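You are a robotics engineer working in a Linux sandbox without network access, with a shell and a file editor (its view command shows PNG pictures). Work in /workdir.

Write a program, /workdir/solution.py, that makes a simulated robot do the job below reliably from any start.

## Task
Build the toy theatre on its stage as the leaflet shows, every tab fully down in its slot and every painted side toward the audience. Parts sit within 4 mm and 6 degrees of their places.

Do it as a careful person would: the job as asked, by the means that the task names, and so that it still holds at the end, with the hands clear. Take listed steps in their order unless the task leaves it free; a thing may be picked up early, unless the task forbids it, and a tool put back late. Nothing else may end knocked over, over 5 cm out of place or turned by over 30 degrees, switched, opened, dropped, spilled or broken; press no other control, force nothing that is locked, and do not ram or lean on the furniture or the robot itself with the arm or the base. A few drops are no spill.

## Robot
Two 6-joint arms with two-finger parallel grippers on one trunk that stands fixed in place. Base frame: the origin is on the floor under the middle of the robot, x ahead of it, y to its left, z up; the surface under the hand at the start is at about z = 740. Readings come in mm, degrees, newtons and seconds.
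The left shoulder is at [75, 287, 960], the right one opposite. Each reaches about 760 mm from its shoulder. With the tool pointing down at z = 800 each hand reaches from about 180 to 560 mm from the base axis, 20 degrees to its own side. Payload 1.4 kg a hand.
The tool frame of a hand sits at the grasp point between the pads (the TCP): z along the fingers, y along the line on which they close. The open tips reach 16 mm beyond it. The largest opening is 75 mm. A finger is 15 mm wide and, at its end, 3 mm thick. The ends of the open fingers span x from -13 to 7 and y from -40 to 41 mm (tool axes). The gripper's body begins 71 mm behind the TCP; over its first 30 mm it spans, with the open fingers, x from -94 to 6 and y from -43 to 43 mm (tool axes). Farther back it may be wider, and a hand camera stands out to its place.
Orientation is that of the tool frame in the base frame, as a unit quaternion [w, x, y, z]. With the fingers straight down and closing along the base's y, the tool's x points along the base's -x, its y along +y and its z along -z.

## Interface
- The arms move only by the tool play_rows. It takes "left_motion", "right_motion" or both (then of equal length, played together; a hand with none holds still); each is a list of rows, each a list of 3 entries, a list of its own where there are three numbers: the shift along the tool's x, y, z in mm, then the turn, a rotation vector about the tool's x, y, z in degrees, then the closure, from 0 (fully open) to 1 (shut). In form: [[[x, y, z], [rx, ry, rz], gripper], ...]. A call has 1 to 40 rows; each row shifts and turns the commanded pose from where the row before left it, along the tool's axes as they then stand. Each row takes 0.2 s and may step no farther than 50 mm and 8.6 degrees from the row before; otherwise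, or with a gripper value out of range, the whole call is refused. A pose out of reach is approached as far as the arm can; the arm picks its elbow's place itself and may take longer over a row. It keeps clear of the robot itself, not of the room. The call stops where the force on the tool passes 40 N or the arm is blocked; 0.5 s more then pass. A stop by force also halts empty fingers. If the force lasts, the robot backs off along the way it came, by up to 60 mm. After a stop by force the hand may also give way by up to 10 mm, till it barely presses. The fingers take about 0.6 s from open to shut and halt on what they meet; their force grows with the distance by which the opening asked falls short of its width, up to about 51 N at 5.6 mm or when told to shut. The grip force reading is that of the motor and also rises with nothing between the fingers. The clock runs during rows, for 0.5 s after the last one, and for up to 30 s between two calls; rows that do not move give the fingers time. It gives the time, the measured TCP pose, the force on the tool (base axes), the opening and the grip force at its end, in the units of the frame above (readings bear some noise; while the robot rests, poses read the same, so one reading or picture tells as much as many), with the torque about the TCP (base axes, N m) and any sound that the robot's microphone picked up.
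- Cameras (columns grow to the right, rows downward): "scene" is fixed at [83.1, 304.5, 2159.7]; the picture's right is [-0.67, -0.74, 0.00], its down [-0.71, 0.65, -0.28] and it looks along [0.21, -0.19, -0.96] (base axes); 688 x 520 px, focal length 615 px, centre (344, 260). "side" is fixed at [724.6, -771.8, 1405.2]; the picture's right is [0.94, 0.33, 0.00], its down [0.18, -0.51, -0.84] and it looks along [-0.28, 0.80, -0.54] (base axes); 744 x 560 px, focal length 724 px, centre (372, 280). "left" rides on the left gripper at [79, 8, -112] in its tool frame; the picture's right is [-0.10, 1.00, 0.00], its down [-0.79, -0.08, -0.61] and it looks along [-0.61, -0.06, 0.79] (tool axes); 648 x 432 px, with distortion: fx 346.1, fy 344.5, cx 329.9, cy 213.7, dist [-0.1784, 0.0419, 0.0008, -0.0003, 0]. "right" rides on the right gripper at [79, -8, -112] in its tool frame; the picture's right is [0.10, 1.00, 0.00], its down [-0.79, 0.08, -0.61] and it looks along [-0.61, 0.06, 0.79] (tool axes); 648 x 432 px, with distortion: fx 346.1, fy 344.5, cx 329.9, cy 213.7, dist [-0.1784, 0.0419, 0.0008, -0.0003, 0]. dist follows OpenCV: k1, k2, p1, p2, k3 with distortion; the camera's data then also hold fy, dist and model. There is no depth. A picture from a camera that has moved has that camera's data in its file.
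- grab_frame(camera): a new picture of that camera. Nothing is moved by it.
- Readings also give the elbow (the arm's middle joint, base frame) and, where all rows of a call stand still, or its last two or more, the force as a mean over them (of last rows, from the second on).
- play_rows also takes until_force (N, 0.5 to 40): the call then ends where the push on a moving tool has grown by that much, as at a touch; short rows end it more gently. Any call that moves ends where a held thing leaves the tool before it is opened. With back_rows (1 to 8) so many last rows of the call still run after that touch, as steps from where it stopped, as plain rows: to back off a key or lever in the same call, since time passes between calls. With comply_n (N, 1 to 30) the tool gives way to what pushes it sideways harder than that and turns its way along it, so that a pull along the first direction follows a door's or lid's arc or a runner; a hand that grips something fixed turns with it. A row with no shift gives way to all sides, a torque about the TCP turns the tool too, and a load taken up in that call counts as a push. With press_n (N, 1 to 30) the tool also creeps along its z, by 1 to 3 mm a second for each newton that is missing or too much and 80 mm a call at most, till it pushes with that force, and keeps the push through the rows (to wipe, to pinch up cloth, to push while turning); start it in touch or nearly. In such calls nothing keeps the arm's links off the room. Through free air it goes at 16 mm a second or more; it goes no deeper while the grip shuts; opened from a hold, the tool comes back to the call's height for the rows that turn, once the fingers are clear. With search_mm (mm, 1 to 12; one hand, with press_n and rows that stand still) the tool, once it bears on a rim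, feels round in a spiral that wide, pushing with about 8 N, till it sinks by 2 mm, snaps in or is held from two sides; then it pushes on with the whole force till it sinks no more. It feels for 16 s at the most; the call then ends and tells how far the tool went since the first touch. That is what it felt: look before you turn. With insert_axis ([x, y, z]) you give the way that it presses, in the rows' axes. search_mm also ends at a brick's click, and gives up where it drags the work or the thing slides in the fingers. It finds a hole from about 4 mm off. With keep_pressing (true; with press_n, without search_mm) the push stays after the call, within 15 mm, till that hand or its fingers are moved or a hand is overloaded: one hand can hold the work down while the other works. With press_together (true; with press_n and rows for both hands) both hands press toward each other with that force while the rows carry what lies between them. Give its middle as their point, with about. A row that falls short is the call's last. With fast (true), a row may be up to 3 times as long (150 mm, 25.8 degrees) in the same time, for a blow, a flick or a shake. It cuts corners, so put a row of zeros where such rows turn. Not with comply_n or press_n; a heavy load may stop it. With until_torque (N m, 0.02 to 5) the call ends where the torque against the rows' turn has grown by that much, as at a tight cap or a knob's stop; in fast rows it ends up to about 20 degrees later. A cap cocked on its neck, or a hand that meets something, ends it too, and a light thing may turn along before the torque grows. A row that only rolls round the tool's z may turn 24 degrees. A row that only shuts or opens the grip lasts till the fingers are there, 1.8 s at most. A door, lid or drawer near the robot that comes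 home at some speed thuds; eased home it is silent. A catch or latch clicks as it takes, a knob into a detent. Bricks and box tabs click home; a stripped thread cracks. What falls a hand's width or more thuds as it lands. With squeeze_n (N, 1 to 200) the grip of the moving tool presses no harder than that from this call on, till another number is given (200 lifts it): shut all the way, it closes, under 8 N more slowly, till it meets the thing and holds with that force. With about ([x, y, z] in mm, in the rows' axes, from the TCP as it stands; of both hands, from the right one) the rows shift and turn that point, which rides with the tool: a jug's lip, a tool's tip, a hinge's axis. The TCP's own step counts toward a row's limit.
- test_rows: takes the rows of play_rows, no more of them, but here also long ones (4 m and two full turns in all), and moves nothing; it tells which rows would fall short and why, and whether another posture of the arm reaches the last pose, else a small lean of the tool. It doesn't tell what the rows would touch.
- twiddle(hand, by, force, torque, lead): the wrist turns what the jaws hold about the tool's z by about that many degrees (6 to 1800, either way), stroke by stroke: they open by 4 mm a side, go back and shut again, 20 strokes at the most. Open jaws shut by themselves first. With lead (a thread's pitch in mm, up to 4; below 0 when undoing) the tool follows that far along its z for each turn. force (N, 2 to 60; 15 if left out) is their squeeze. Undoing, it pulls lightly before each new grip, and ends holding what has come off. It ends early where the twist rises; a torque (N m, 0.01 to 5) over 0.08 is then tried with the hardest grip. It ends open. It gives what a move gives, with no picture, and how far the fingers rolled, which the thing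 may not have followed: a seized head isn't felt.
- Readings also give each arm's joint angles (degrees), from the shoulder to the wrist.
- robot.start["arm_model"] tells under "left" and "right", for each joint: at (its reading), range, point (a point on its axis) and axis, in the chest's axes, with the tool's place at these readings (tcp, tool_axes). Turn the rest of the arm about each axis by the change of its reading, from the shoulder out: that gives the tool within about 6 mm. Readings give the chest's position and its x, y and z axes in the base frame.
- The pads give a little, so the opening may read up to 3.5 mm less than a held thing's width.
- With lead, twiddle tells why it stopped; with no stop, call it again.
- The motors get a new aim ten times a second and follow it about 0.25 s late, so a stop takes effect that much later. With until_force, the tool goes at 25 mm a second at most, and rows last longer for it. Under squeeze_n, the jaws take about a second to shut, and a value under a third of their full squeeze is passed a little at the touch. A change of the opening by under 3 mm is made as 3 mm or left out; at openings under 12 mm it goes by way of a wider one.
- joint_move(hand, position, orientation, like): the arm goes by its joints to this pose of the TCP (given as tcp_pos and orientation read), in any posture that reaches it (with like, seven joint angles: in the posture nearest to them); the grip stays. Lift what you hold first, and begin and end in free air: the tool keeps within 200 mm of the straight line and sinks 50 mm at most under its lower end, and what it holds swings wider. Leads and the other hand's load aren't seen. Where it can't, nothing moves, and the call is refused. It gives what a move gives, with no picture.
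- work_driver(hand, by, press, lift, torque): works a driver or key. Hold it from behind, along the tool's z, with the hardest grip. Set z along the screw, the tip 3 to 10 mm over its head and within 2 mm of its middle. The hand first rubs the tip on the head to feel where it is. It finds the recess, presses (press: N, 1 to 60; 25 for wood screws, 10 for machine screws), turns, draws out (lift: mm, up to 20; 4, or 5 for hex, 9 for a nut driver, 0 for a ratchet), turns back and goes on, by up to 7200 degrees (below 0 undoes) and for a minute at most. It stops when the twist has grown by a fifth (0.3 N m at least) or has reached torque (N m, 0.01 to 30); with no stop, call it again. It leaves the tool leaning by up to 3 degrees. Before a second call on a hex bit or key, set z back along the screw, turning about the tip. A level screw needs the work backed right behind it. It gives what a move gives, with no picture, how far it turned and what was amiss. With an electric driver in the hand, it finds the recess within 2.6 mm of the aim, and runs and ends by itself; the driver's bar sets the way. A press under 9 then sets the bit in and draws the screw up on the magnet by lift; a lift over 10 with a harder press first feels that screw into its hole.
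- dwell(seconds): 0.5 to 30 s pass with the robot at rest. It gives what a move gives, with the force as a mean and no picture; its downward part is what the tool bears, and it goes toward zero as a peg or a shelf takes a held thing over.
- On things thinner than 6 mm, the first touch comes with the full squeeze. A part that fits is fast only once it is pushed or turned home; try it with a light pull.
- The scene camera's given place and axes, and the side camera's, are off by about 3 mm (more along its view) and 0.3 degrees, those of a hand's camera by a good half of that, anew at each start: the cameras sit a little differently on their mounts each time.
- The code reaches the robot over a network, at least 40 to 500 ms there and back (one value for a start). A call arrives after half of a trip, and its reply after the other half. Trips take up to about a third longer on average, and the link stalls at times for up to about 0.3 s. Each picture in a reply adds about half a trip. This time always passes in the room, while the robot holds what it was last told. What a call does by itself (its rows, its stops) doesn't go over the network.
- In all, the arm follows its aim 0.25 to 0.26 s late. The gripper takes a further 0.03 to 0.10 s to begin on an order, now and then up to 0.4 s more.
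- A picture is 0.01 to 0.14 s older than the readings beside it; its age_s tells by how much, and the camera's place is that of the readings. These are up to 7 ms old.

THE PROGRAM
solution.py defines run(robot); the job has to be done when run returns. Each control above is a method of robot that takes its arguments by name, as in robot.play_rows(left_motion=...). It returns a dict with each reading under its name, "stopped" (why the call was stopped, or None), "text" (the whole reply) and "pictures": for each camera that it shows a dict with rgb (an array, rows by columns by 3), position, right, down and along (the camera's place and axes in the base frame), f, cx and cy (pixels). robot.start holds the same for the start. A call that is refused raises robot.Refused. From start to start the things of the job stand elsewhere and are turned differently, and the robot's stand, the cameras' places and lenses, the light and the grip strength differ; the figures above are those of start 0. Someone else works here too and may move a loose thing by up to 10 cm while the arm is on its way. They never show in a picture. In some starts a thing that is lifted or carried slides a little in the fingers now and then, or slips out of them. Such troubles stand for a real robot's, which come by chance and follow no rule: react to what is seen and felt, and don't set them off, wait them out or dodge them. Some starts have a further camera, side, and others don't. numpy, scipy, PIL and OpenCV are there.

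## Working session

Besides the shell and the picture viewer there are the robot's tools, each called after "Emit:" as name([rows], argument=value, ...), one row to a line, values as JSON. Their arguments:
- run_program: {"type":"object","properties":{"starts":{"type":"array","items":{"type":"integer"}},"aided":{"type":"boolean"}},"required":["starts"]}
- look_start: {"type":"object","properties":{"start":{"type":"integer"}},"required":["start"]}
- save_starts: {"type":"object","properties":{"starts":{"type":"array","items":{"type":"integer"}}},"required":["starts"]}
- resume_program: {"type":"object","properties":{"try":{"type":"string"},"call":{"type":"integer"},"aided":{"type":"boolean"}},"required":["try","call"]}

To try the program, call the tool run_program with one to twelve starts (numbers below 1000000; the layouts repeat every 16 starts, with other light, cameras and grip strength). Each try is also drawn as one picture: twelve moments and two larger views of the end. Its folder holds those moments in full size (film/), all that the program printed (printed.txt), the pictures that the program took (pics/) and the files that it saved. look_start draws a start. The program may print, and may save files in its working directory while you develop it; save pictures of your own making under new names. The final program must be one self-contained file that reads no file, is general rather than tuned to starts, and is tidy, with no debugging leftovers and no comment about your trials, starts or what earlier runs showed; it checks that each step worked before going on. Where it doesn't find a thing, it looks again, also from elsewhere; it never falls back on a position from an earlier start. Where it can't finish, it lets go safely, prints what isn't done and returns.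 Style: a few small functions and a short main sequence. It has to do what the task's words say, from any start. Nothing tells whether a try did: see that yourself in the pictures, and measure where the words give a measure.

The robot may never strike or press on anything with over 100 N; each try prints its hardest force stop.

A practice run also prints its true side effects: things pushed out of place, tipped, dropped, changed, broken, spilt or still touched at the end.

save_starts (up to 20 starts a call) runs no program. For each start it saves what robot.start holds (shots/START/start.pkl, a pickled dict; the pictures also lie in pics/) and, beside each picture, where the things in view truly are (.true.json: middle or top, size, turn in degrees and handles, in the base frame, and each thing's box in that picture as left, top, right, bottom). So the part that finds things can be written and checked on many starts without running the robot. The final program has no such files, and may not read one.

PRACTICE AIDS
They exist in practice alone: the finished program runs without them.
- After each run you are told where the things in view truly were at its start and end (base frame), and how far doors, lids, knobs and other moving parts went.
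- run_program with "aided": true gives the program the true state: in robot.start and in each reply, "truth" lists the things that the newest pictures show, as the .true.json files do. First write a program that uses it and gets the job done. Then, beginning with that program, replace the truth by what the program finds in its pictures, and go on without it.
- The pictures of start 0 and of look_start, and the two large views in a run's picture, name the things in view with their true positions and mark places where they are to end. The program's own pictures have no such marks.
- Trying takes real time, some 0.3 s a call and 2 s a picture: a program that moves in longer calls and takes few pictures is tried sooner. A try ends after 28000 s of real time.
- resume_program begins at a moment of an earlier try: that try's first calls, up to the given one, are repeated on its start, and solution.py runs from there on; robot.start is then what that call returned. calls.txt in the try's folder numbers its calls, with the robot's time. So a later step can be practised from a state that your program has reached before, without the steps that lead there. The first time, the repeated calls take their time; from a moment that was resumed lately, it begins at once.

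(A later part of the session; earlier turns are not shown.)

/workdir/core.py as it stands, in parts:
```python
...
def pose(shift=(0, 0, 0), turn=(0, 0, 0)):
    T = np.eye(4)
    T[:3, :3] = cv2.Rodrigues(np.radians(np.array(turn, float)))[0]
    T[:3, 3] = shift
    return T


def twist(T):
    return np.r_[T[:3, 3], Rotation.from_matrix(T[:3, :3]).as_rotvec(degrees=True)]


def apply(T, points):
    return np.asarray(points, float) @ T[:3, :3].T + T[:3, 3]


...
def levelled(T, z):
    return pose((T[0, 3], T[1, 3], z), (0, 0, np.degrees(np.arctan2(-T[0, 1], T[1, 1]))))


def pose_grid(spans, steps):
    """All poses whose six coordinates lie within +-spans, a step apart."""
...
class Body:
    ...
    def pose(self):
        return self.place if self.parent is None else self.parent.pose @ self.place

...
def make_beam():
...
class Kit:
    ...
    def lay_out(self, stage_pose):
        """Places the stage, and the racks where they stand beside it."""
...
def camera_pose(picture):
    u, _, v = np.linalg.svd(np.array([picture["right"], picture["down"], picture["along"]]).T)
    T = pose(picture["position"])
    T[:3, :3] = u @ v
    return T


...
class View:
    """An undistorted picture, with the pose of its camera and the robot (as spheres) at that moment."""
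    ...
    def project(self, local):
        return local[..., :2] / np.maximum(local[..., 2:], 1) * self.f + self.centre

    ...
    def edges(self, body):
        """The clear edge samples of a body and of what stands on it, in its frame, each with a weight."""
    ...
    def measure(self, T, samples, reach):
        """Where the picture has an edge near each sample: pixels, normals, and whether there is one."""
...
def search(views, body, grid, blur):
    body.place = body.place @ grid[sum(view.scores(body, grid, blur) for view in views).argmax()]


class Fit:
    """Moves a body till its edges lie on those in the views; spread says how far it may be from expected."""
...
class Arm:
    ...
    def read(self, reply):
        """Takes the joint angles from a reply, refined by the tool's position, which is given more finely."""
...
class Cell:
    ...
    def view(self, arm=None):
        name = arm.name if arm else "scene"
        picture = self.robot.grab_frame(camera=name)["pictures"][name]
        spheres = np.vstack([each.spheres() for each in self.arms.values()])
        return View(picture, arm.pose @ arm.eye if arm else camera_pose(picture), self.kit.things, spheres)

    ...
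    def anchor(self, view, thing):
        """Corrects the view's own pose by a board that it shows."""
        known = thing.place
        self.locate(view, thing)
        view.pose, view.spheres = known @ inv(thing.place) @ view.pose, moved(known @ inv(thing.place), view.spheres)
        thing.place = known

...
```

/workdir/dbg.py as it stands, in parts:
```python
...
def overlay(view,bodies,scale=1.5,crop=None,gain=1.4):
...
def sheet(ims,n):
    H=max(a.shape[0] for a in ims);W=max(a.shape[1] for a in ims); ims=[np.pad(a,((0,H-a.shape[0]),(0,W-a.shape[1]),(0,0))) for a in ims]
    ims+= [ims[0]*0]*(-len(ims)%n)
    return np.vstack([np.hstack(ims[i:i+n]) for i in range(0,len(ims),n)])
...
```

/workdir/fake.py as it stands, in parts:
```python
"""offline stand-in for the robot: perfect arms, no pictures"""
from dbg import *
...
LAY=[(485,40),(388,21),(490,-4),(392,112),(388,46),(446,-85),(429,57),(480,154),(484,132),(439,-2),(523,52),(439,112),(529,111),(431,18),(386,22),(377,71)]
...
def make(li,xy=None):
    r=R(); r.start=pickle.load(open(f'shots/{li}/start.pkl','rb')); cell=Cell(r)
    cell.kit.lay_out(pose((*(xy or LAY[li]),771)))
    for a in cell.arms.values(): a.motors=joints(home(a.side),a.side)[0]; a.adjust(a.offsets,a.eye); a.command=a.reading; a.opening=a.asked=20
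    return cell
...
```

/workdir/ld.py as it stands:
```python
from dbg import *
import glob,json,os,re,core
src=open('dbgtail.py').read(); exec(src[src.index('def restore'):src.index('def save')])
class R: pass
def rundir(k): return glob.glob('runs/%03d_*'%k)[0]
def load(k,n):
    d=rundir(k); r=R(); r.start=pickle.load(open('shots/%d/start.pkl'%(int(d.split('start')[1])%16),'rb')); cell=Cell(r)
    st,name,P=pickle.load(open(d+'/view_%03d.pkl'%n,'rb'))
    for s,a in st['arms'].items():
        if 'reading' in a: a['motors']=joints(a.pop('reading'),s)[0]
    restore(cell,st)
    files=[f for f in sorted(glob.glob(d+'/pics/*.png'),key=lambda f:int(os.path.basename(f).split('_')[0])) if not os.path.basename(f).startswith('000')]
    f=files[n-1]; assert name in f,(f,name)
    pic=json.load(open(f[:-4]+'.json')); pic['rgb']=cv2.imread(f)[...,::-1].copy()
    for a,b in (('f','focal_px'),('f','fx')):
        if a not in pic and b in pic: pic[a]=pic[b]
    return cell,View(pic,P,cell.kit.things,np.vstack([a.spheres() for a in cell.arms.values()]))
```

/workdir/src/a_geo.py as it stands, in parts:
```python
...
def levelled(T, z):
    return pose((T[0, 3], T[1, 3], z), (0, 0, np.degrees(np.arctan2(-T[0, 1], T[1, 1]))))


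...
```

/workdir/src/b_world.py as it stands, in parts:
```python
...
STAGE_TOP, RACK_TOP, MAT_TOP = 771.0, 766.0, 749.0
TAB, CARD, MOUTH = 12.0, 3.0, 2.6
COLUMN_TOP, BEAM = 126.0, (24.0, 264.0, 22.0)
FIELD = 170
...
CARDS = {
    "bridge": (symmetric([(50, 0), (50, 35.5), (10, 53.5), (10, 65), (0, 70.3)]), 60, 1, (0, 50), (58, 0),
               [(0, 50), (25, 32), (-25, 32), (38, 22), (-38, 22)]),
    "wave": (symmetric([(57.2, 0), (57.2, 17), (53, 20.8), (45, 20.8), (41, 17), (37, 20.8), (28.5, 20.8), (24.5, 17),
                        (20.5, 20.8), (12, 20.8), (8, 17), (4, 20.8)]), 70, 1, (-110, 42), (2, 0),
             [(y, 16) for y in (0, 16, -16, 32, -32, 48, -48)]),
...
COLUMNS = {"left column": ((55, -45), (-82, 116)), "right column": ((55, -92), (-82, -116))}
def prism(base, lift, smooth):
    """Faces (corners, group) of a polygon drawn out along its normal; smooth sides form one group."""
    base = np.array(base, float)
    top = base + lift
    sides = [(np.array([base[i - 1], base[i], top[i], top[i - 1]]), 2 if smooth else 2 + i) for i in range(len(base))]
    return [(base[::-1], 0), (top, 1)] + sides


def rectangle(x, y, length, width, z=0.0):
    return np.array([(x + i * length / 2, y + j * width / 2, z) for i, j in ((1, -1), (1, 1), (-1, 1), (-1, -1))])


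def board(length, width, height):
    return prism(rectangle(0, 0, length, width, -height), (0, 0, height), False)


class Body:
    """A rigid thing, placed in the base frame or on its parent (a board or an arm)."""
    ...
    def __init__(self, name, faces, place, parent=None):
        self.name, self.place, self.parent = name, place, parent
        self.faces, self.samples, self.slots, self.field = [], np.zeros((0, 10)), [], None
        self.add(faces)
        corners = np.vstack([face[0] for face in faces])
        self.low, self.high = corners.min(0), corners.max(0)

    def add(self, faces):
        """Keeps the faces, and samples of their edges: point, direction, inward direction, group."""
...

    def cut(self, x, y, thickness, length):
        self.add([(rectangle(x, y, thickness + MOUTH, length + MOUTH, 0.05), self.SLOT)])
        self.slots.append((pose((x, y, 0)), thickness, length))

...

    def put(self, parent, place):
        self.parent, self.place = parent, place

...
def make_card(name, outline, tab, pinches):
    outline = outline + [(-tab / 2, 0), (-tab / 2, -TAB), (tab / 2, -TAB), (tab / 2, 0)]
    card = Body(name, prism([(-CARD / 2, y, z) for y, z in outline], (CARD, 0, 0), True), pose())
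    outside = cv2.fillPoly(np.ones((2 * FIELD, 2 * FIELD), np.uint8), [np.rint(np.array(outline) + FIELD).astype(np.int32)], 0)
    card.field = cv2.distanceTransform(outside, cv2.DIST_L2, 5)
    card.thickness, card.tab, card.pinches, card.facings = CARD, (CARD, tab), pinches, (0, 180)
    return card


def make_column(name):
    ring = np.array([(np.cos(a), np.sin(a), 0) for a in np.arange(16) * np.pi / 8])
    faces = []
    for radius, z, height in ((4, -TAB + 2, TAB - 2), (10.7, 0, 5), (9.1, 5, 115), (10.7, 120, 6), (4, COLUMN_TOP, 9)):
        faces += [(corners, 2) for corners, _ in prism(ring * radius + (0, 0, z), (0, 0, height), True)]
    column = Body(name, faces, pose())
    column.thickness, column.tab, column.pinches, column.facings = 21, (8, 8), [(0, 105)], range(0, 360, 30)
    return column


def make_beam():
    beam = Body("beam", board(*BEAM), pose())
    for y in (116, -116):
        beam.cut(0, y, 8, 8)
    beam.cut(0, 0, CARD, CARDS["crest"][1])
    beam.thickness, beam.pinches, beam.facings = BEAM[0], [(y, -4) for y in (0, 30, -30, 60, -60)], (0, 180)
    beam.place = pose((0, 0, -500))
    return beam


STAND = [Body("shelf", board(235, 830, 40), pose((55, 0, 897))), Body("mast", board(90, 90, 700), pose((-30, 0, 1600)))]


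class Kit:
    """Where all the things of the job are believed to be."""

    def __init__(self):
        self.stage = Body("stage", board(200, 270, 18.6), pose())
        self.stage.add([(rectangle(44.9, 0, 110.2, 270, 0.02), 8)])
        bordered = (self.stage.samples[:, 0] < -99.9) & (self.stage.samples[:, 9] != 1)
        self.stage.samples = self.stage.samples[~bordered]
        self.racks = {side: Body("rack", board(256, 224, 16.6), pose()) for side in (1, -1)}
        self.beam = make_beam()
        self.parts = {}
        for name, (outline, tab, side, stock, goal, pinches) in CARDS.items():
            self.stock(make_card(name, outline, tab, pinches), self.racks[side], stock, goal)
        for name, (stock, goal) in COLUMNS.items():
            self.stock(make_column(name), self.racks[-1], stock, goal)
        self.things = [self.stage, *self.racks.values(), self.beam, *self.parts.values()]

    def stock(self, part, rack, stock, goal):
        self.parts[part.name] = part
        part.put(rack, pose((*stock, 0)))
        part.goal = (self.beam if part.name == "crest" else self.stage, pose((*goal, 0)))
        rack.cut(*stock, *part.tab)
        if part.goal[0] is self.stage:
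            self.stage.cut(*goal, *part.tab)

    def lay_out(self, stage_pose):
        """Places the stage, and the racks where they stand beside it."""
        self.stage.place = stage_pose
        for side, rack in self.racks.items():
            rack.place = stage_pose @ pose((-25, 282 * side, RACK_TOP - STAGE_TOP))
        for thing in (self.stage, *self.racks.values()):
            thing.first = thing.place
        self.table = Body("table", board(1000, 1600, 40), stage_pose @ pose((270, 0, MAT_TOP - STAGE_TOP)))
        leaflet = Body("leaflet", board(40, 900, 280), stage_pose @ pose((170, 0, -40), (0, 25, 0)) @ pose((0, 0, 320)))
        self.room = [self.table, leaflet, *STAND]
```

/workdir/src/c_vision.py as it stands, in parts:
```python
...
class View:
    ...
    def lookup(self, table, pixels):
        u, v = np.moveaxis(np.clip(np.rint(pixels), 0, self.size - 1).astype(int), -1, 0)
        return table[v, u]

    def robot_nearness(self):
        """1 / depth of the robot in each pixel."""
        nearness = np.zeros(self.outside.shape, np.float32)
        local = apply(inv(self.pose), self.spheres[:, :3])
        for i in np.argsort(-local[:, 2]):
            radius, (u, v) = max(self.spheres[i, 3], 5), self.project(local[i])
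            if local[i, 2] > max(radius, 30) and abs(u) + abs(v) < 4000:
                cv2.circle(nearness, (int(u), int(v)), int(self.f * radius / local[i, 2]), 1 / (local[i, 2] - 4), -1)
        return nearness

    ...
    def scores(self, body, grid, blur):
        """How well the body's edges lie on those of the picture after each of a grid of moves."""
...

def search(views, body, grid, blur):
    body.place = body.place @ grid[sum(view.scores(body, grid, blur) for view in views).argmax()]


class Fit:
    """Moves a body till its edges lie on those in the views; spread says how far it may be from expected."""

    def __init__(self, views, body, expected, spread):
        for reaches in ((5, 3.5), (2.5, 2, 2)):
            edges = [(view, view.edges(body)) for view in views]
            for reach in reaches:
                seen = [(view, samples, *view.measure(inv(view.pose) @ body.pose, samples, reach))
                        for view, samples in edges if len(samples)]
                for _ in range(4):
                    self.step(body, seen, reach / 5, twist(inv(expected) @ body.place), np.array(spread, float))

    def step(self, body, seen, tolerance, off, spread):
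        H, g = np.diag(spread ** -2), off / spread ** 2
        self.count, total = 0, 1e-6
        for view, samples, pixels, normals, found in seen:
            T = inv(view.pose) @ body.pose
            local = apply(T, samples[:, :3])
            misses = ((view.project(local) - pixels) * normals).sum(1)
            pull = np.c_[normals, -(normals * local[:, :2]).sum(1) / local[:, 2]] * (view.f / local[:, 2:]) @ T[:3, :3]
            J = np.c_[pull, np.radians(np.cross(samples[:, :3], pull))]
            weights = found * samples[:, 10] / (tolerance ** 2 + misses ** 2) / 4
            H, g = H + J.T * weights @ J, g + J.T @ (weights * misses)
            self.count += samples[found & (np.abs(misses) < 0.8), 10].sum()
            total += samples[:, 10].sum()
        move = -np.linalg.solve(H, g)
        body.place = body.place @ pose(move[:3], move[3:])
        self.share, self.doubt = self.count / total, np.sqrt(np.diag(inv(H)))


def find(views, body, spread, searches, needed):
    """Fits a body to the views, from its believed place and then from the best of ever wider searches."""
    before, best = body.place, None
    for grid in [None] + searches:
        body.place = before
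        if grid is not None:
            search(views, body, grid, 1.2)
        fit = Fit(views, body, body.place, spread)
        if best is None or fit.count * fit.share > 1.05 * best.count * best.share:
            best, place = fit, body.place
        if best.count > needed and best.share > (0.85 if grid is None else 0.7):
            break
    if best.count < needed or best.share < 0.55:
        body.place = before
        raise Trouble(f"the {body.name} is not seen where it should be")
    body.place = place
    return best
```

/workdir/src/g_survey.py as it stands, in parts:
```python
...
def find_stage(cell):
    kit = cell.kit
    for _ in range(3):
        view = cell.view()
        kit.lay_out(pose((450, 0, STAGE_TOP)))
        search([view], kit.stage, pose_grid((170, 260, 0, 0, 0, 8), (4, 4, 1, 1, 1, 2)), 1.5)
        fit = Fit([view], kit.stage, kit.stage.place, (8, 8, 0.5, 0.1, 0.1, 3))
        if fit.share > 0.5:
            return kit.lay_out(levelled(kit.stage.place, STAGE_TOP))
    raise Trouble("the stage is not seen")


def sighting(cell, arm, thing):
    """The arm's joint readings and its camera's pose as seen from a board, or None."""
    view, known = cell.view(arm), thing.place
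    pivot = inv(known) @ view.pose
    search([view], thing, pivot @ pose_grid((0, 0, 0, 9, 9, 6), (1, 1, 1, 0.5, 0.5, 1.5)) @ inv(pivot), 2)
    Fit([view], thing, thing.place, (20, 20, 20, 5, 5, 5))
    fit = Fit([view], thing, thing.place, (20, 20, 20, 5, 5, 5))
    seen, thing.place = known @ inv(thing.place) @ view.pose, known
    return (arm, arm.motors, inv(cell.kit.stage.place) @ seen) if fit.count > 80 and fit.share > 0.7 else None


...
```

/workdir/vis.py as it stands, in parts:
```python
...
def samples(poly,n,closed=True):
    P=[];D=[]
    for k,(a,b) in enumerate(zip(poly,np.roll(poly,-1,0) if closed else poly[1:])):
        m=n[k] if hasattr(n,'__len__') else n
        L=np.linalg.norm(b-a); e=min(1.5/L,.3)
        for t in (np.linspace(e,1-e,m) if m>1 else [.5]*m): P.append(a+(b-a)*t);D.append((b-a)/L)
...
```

View /workdir/v/a.png

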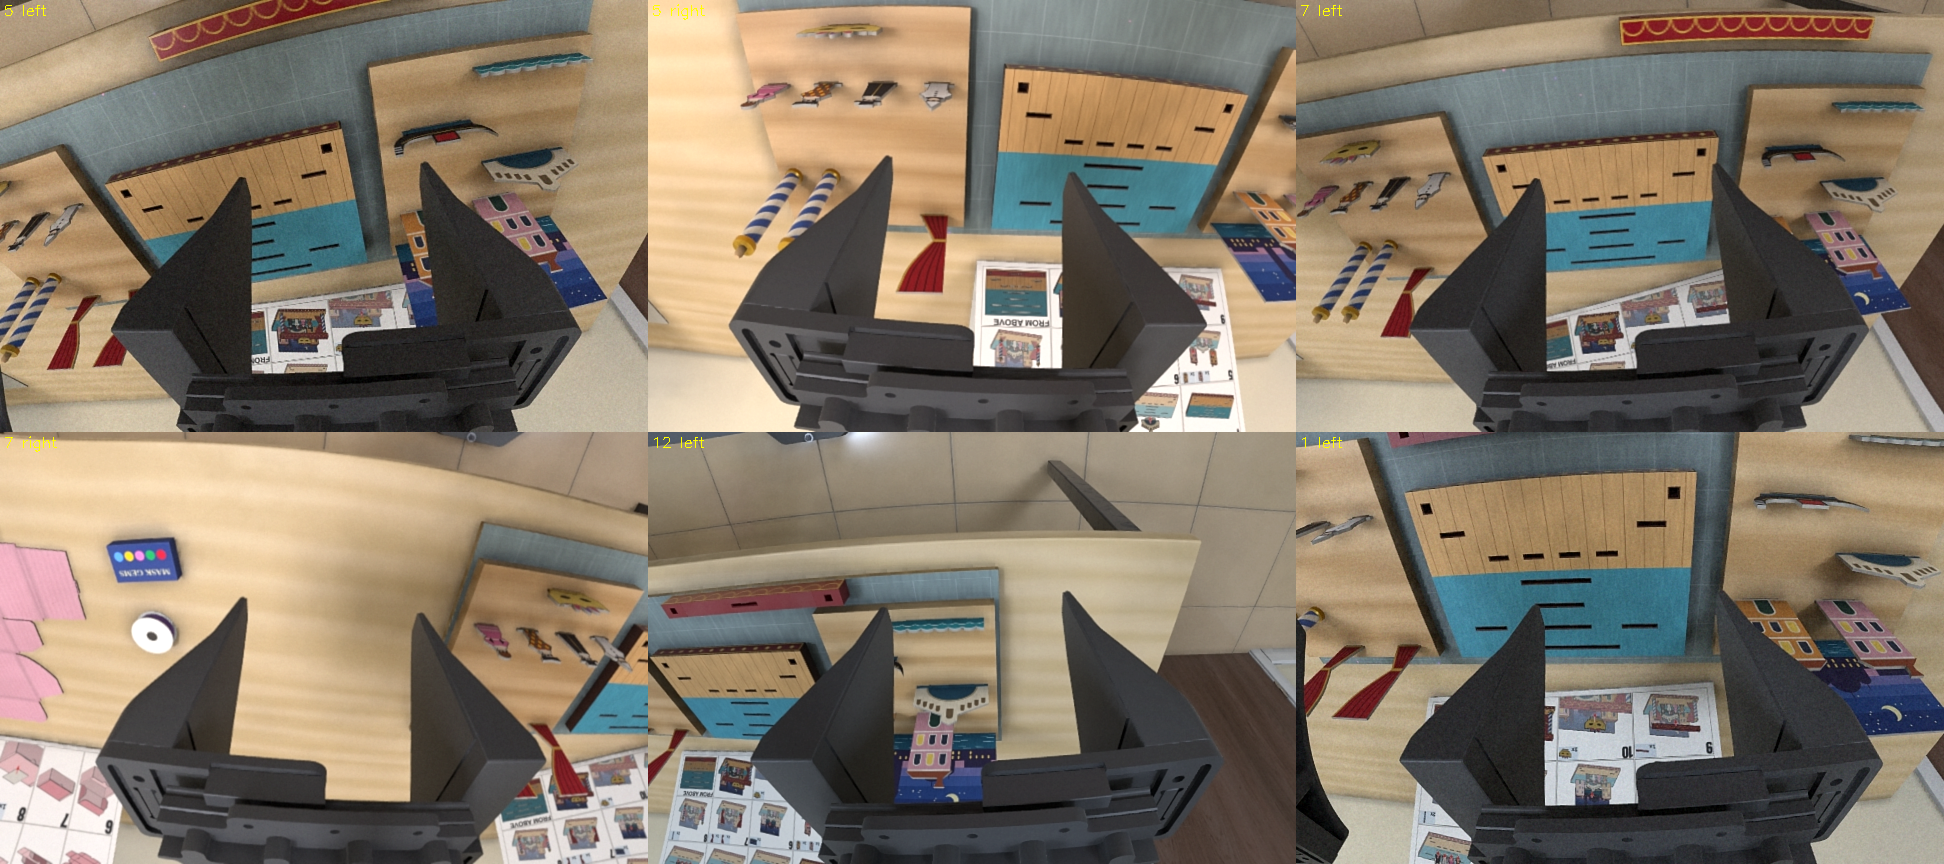

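```bash
cd /workdir; cat > t27.py <<'E'
from dbg import *
from fake import LAY
ims=[]
def crop(li,c,P,hw,hh,s,g=1.8):
    st=pickle.load(open(f'shots/{li}/start.pkl','rb')); p=st['pictures'][c]; v=View(p,camera_pose(p),[],None)
    u=v.project(apply(inv(v.pose),np.array(P)+(*LAY[li],0))).astype(int)
    im=np.clip(v.image[max(u[1]-hh,0):u[1]+hh,max(u[0]-hw,0):u[0]+hw,::-1]*g,0,255).astype('u1'); im=cv2.resize(im,None,fx=s,fy=s,interpolation=cv2.INTER_CUBIC)
    cv2.putText(im,f'{li} {c} {np.round(v.pose[:3,3])}',(3,15),0,.5,(0,255,255),1); ims.append(im)
for li in (0,8,10): crop(li,'side',(-150,0,760),70,60,4.4,2.5)
crop(12,'left',(-170,80,760),140,70,2.2); crop(7,'left',(-215,160,760),170,70,1.8); crop(5,'side',(-215,110,760),70,60,4.4)
cv2.imwrite('v/a.png',sheet(ims,3))
E
python3 t27.py
```

```text
(no output)
```

View /workdir/v/a.png

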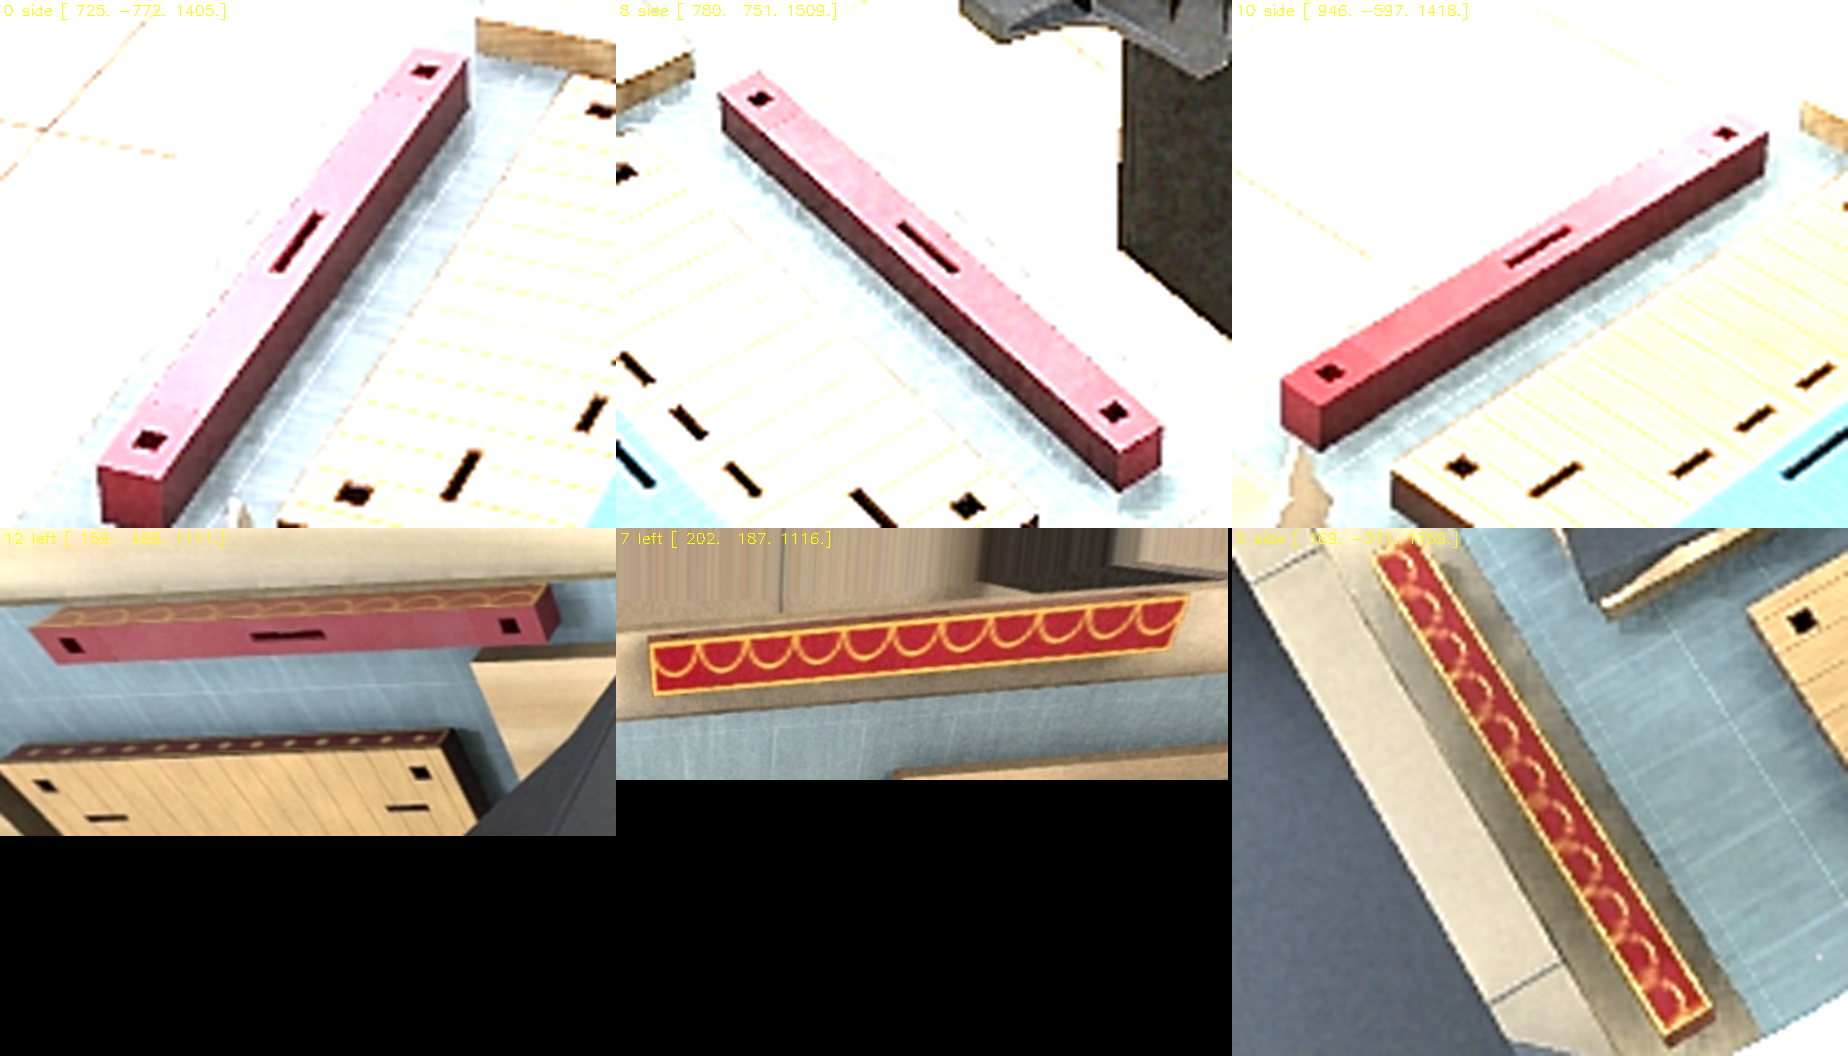

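```bash
cd /workdir; cat > t28.py <<'E'
from ld import *
vs=[]
for n in (2,3,4,5,7,9,10,11,14,18,49,60):
    cell,v=load(15,n); 
    if n==2: kit=cell.kit; kit.lay_out(load(15,16)[0].kit.stage.first); c0=cell
    v.things=kit.things; kit.beam.place=kit.stage.place@pose((-158,0,0))
    if n<16:
        known=kit.stage.place; pivot=inv(known)@v.pose
        search([v],kit.stage,pivot@pose_grid((0,0,0,9,9,6),(1,1,1,.5,.5,1.5))@inv(pivot),2); Fit([v],kit.stage,kit.stage.place,(20,20,20,5,5,5)); Fit([v],kit.stage,kit.stage.place,(20,20,20,5,5,5))
        v.pose=known@inv(kit.stage.place)@v.pose; kit.stage.place=known
    try: c0.anchor(v,kit.stage)
    except Trouble: continue
    if len(v.edges(kit.beam))>40: vs.append(v); print(n,len(v.edges(kit.beam)))
search(vs,kit.beam,pose_grid((30,50,4,0,0,4),(2,2,2,1,1,1)),1.2)
for i in range(2): f=Fit(vs,kit.beam,kit.beam.place,(5,5,5,2,2,2)); print(f.count,f.share,twist(inv(kit.stage.place)@kit.beam.place))
# residuals by edge
import collections; R=collections.defaultdict(list)
for v in vs:
    s=v.edges(kit.beam); T=inv(v.pose)@kit.beam.pose; m,nr,ok=v.measure(T,s,3); L=apply(T,s[:,:3]); e=((m-v.project(L))*nr).sum(1)*L[:,2]/v.f
    for row,o,ee in zip(s,ok,e):
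        if o: R[(int(row[9]),)+tuple(np.where(np.abs(row[3:6])>.5,99,row[:3]).round(0))].append(ee)
for k in sorted(R): print([int(x) for x in k],len(R[k]),round(np.median(R[k]),2))
ims=[]
for v in vs[:6]:
    c=v.project(apply(inv(v.pose)@kit.beam.pose,[(0,140,0),(0,-140,0)])); lo=np.clip(c.min(0)-30,0,v.size); hi=np.clip(c.max(0)+30,0,v.size)
    ims.append(overlay(v,[kit.beam],1.6,(*lo,*hi)))
cv2.imwrite('v/a.png',sheet(ims,3))
E
python3 t28.py
```

```text
3 268
4 121
5 162
7 187
10 255
11 146
14 169
49 164
965.0 0.6776685388499519 [-152.86   -0.08    1.69   -0.24   -2.73    0.17]
1004.0 0.6733735743304 [-152.86   -0.09    1.66   -0.24   -2.89    0.17]
[1, -12, 99, 0] 283 -0.93
[1, 12, 99, 0] 316 -0.13
[1, 99, -132, 0] 22 -0.11
[1, 99, 132, 0] 11 -0.08
[2, -12, -132, 99] 2 -0.65
[2, 12, -132, 99] 5 -1.42
[2, 99, -132, -22] 6 0.65
[2, 99, -132, 0] 6 0.1
[3, 12, -132, 99] 9 -1.26
[3, 12, 99, -22] 204 -0.6
[3, 12, 99, 0] 209 0.04
[3, 12, 132, 99] 4 -0.61
[4, -12, 132, 99] 3 -1.47
[4, 12, 132, 99] 5 -0.62
[4, 99, 132, -22] 6 0.66
[4, 99, 132, 0] 4 0.21
[5, -12, -132, 99] 6 -1.32
[5, -12, 99, -22] 83 -0.64
[5, -12, 99, 0] 67 0.83
[9, -5, 99, 0] 15 -1.4
[9, -3, 99, 0] 66 -0.74
[9, 3, 99, 0] 65 0.49
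[9, 5, 99, 0] 13 -0.29
[9, 99, -121, 0] 8 -0.78
[9, 99, -111, 0] 10 -0.62
[9, 99, -19, 0] 7 -0.16
[9, 99, 19, 0] 6 -0.29
[9, 99, 111, 0] 6 -1.07
[9, 99, 121, 0] 4 -0.47
```

View /workdir/v/a.png

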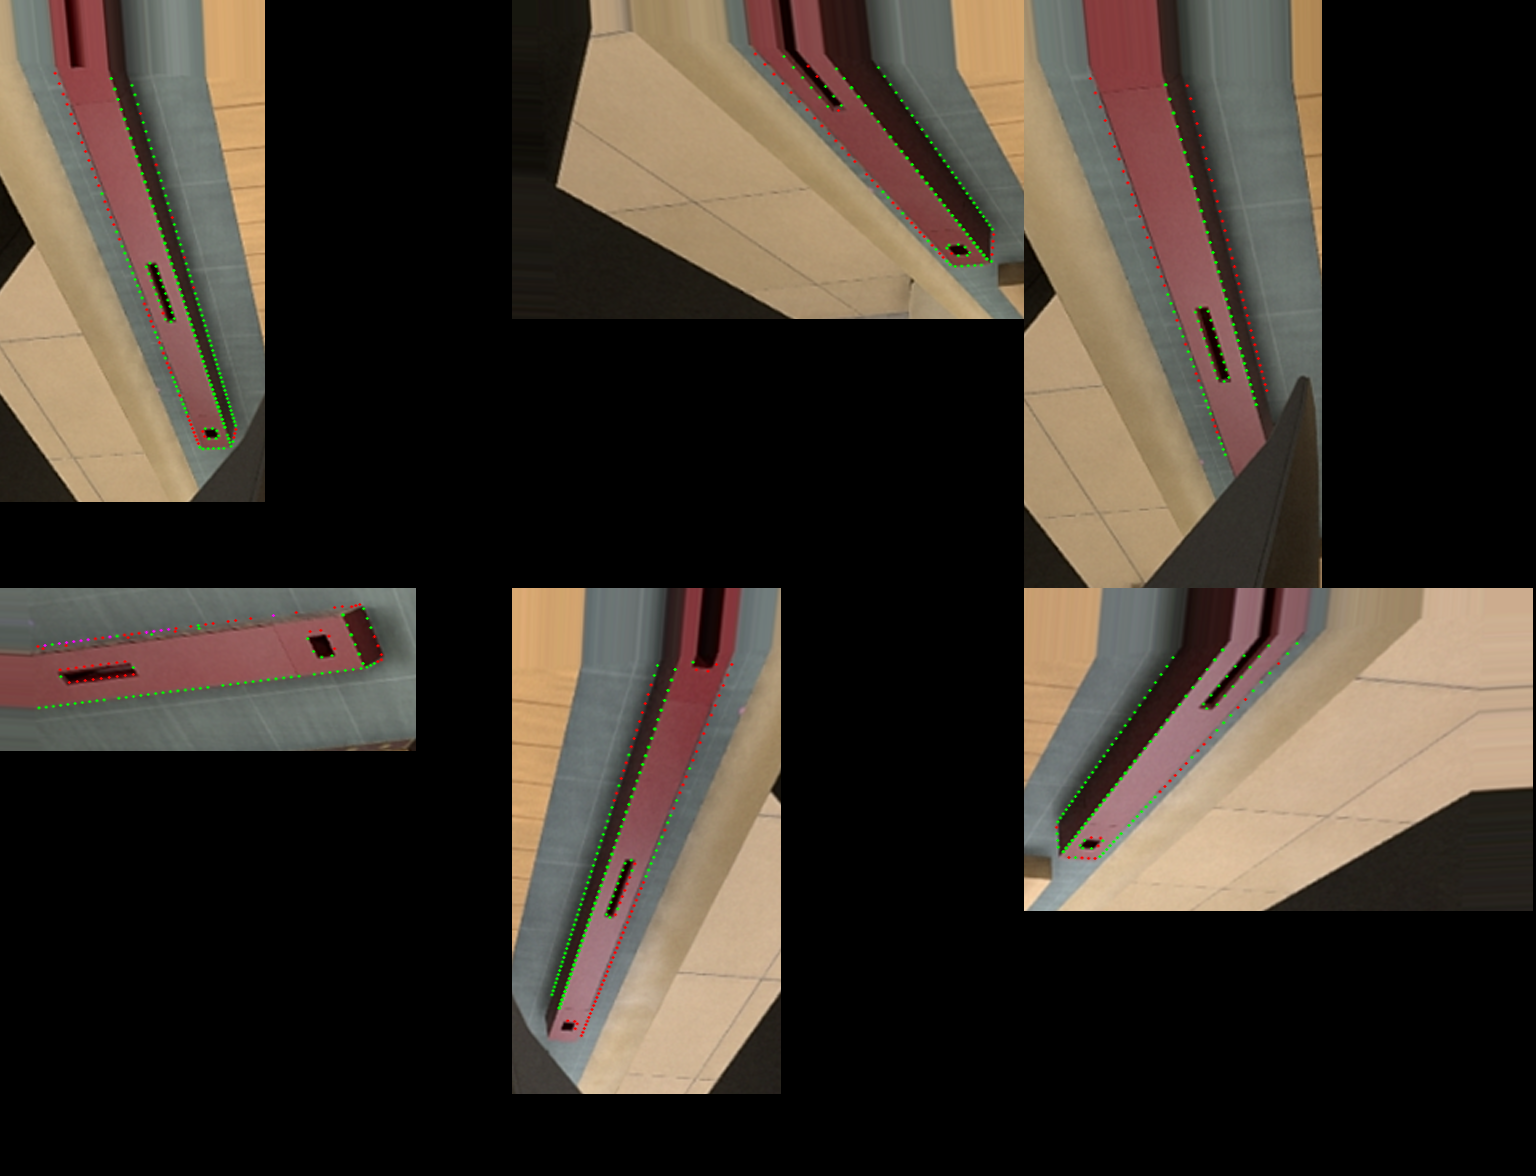

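```bash
cd /workdir; python3 - <<'E'
s=open('t28.py').read(); s=s[:s.index('# residuals')]
s+='''
import collections
P=levelled(kit.beam.place,772)
for W,H in ((22,22),(22,20),(22.5,22),(22,24),(23,22)):
    core.BEAM=(W,264,H); b=make_beam(); b.place=P; kit.things[3]=b
    for i in range(3): f=Fit(vs,b,levelled(b.place,772),(5,5,5,.2,.2,2))
    print(W,H,f.count,round(f.share,3),twist(inv(kit.stage.place)@b.place))
    if (W,H)==(22,22):
        R=collections.defaultdict(list)
        for v in vs:
            s=v.edges(b); T=inv(v.pose)@b.pose; m,nr,ok=v.measure(T,s,3); L=apply(T,s[:,:3]); e=((m-v.project(L))*nr).sum(1)*L[:,2]/v.f
            for row,o,ee in zip(s,ok,e):
                if o: R[(int(row[9]),)+tuple(np.where(np.abs(row[3:6])>.5,99,row[:3]).round(0))].append(ee)
        for k in sorted(R): print([int(x) for x in k],len(R[k]),round(np.median(R[k]),2),end='; ')
        print()
'''
open('t28b.py','w').write(s)
E
python3 t28b.py | tail -7
```

```text
1004.0 0.6733735743304 [-152.86   -0.09    1.66   -0.24   -2.89    0.17]
22 22 1337.0 0.861 [-152.11    0.02    1.8     0.02   -0.51   -0.02]
[1, -11, 99, 0] 329 0.02; [1, 11, 99, 0] 327 0.01; [1, 99, -132, 0] 18 0.11; [1, 99, 132, 0] 9 0.04; [2, -11, -132, 99] 3 0.09; [2, 11, -132, 99] 5 -0.06; [2, 99, -132, -22] 5 0.55; [2, 99, -132, 0] 5 0.18; [3, 11, -132, 99] 8 -0.04; [3, 11, 99, -22] 205 0.36; [3, 11, 99, 0] 206 0.03; [3, 11, 132, 99] 5 -0.3; [4, -11, 132, 99] 2 0.38; [4, 11, 132, 99] 5 -0.34; [4, 99, 132, -22] 5 0.67; [4, 99, 132, 0] 4 0.01; [5, -11, -132, 99] 6 -0.51; [5, -11, 99, -22] 110 -0.74; [5, -11, 99, 0] 106 0.0; [5, -11, 132, 99] 2 -0.29; [9, -5, 99, 0] 15 -0.89; [9, -3, 99, 0] 66 -0.08; [9, 3, 99, 0] 65 -0.2; [9, 5, 99, 0] 13 -0.9; [9, 99, -121, 0] 8 -0.52; [9, 99, -111, 0] 10 -0.94; [9, 99, -19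, 0] 7 -0.17; [9, 99, 19, 0] 6 -0.21; [9, 99, 111, 0] 6 -0.66; [9, 99, 121, 0] 4 -0.61; 
22 20 1137.0 0.727 [-152.09    0.06    1.86    0.01   -0.47   -0.01]
22.5 22 1260.0 0.812 [-152.23    0.07    1.93    0.02   -0.57    0.02]
22 24 1327.0 0.848 [-152.1     0.06    2.08   -0.01    0.14    0.02]
23 22 1220.0 0.796 [-152.38    0.03    1.88   -0.02   -0.83    0.05]
```

```bash
cd /workdir; cp -r src src_ctx3
python3 - <<'E'
import re
def sub(f,a,b,n=1):
    s=open('src/'+f).read(); assert s.count(a)>=1,(f,a); open('src/'+f,'w').write(s.replace(a,b) if n==0 else s.replace(a,b,n))
sub('a_geo.py','''    return pose((T[0, 3], T[1, 3], z), (0, 0, np.degrees(np.arctan2(-T[0, 1], T[1, 1]))))
''','''    """The pose at this height, tipped till the axis of it that is nearly vertical is so."""
    tip = np.degrees(np.cross(T[:3, :3] @ np.rint(T[2, :3]), (0, 0, 1)))
    return pose((T[0, 3], T[1, 3], z), tip) @ pose(-T[:3, 3]) @ T
''')
sub('b_world.py','''TAB, CARD, MOUTH = 12.0, 3.0, 2.6
COLUMN_TOP, BEAM = 126.0, (24.0, 264.0, 22.0)''','''TAB, PEG, CARD, MOUTH = 12.0, 9.0, 3.0, 2.5
COLUMN_TOP, BEAM = 126.0, (22.0, 264.0, 24.0)''')
sub('b_world.py','''        self.name, self.place, self.parent = name, place, parent
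''','''        self.name, self.place, self.parent, self.first, self.pivot = name, place, parent, place, pose()
''')
sub('b_world.py','''    def cut(self, x, y, thickness, length):
        self.add([(rectangle(x, y, thickness + MOUTH, length + MOUTH, 0.05), self.SLOT)])
        self.slots.append((pose((x, y, 0)), thickness, length))''','''    def cut(self, x, y, thickness, length):
        self.add([(rectangle(x, y, thickness + MOUTH, length + MOUTH, self.high[2] + 0.05), self.SLOT)])
        self.slots.append((pose((x, y, self.high[2])), thickness, length))''')
sub('b_world.py','''    def put(self, parent, place):
        self.parent, self.place = parent, place''','''    def put(self, parent, place, pivot=pose()):
        """The pivot is the frame, in the thing's own, about which it may shift and turn in its new place."""
        self.parent, self.place, self.pivot = parent, place, pivot''')
sub('b_world.py','''    card.thickness, card.tab, card.pinches, card.facings = CARD, (CARD, tab), pinches, (0, 180)
''','''    card.thickness, card.tab, card.depth = CARD, (CARD, tab), TAB
    card.holds = [pose((0, y, z)) for y, z in pinches]
''')
sub('b_world.py','''(10.7, 120, 6), (4, COLUMN_TOP, 9)):''','''(10.7, 120, 6), (3.5, COLUMN_TOP, PEG)):''')
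sub('b_world.py','''    column.thickness, column.tab, column.pinches, column.facings = 21, (8, 8), [(0, 105)], range(0, 360, 30)
''','''    column.thickness, column.tab, column.depth = 21, (8, 8), TAB
    column.holds = [pose((0, 0, 105), (0, 0, facing)) for facing in range(0, 180, 30)]
''')
s=open('src/b_world.py').read(); a=s.index('def make_beam'); b=s.index('STAND =')
s=s[:a]+'''def make_beam():
    """The beam has its origin in the middle of its underside, and its pattern on the face toward -x."""
    width, length, height = BEAM
    beam = Body("beam", prism(rectangle(0, 0, width, length), (0, 0, height), False), pose())
    beam.cut(0, 0, CARD, CARDS["crest"][1])
    for y in (116, -116):
        beam.cut(0, y, 6.6, 6.6)
    beam.thickness, beam.tab, beam.depth = height, (width, 232), PEG
    beam.holds = [pose((0, 0, height / 2), (0, side, 0)) @ pose((0, y, 5)) for side in (0, -90) for y in (0, 30, -30)]
    return beam


'''+s[b:]
a=s.index('class Kit')
s=s[:a]+'''class Kit:
    """Where all the things of the job are believed to be."""

    def __init__(self):
        self.stage = Body("stage", board(200, 270, 18.6), pose())
        self.stage.add([(rectangle(44.9, 0, 110.2, 270, 0.02), 8)])
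        bordered = (self.stage.samples[:, 0] < -99.9) & (self.stage.samples[:, 9] != 1)
        self.stage.samples = self.stage.samples[~bordered]
        self.racks = {1: Body("left rack", board(256, 224, 16.6), pose()), -1: Body("right rack", board(256, 224, 16.6), pose())}
        self.boards, self.beam = [self.stage, *self.racks.values()], make_beam()
        self.parts = {"beam": self.beam}
        for name, (outline, tab, side, stock, goal, pinches) in CARDS.items():
            self.stock(make_card(name, outline, tab, pinches), self.racks[side], stock, goal)
        for name, (stock, goal) in COLUMNS.items():
            self.stock(make_column(name), self.racks[-1], stock, goal)
        self.things = self.boards + list(self.parts.values())

    def stock(self, part, rack, stock, goal):
        self.parts[part.name] = part
        part.put(rack, pose((*stock, 0)))
        rack.cut(*stock, *part.tab)
        if part.name != "crest":
            self.stage.cut(*goal, *part.tab)
        holder = self.beam if part.name == "crest" else self.stage
        part.goal = holder, holder.slots[0 if holder is self.beam else -1][0]

    def goal(self, part):
        """The holder and the place on it where a part belongs; the beam's follows the columns' pegs."""
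        if part is not self.beam:
            return part.goal
        left, right = [apply(self.parts[name].place, (0, 0, COLUMN_TOP / 2)) for name in COLUMNS]
        turn = np.degrees(np.arctan2(right[0] - left[0], left[1] - right[1]))
        return self.stage, pose((*(left + right)[:2] / 2, COLUMN_TOP), (0, 0, turn))

    def lay_out(self, stage_pose):
        """Places the stage, and the racks and the beam where they usually lie beside it."""
        self.stage.place, self.beam.place = stage_pose, stage_pose @ pose((-150, 0, MAT_TOP - STAGE_TOP))
        for side, rack in self.racks.items():
            rack.place = stage_pose @ pose((-25, 282 * side, RACK_TOP - STAGE_TOP))
        for thing in self.boards + [self.beam]:
            thing.first = thing.place
        self.table = Body("table", board(1000, 1600, 40), stage_pose @ pose((270, 0, MAT_TOP - STAGE_TOP)))
        leaflet = Body("leaflet", board(40, 900, 280), stage_pose @ pose((170, 0, -40), (0, 25, 0)) @ pose((0, 0, 320)))
        self.room = [self.table, leaflet, *STAND]


'''
open('src/b_world.py','w').write(s)

# ---- vision: fits about a pivot
sub('c_vision.py','''def search(views, body, grid, blur):
    body.place = body.place @ grid[sum(view.scores(body, grid, blur) for view in views).argmax()]
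''','''def search(views, body, grid, blur):
    grid = body.pivot @ grid @ inv(body.pivot)
    body.place = body.place @ grid[sum(view.scores(body, grid, blur) for view in views).argmax()]
''')
sub('c_vision.py','''    """Moves a body till its edges lie on those in the views; spread says how far it may be from expected."""

    def __init__(self, views, body, expected, spread):
        for reaches''','''    """Moves a body till its edges lie on those in the views; spread says how far it may go about its pivot."""

    def __init__(self, views, body, spread):
        start = body.place @ body.pivot
        for reaches''')
sub('c_vision.py','''twist(inv(expected) @ body.place), np.array''','''twist(inv(start) @ body.place @ body.pivot), np.array''')
sub('c_vision.py','''            T = inv(view.pose) @ body.pose
            local = apply(T, samples[:, :3])
            misses''','''            T, points = inv(view.pose) @ body.pose @ body.pivot, apply(inv(body.pivot), samples[:, :3])
            local = apply(T, points)
            misses''')
sub('c_vision.py','np.cross(samples[:, :3], pull)','np.cross(points, pull)')
sub('c_vision.py','''body.place = body.place @ pose(move[:3], move[3:])''','''body.place = body.place @ body.pivot @ pose(move[:3], move[3:]) @ inv(body.pivot)''')
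sub('c_vision.py','''fit = Fit(views, body, body.place, spread)
        if best is None or fit.count * fit.share > 1.05''','''fit = Fit(views, body, spread)
        if best is None or fit.count * fit.share > 1.25''')
sub('c_vision.py','''    def robot_nearness(self):''','''    def colours(self, points):
        """Red, green and blue at these points of the base frame."""
        return np.moveaxis(self.lookup(self.image, self.project(apply(inv(self.pose), points))), -1, 0).clip(0) + 8

    def robot_nearness(self):''')
sub('g_survey.py','Fit([view], kit.stage, kit.stage.place, (8','Fit([view], kit.stage, (8')
sub('g_survey.py','Fit([view], thing, thing.place, (','Fit([view], thing, (',0)
E
sed -i 's/Fit(vs,\([a-z.]*\),[a-z.]*place,/Fit(vs,\1,/' t28.py; grep -n "Fit(" src/*.py
```

```text
src/c_vision.py:187:        fit = Fit(views, body, spread)
src/g_survey.py:27:        fit = Fit([view], kit.stage, (8, 8, 0.5, 0.1, 0.1, 3))
src/g_survey.py:38:    Fit([view], thing, (20, 20, 20, 5, 5, 5))
src/g_survey.py:39:    fit = Fit([view], thing, (20, 20, 20, 5, 5, 5))
```

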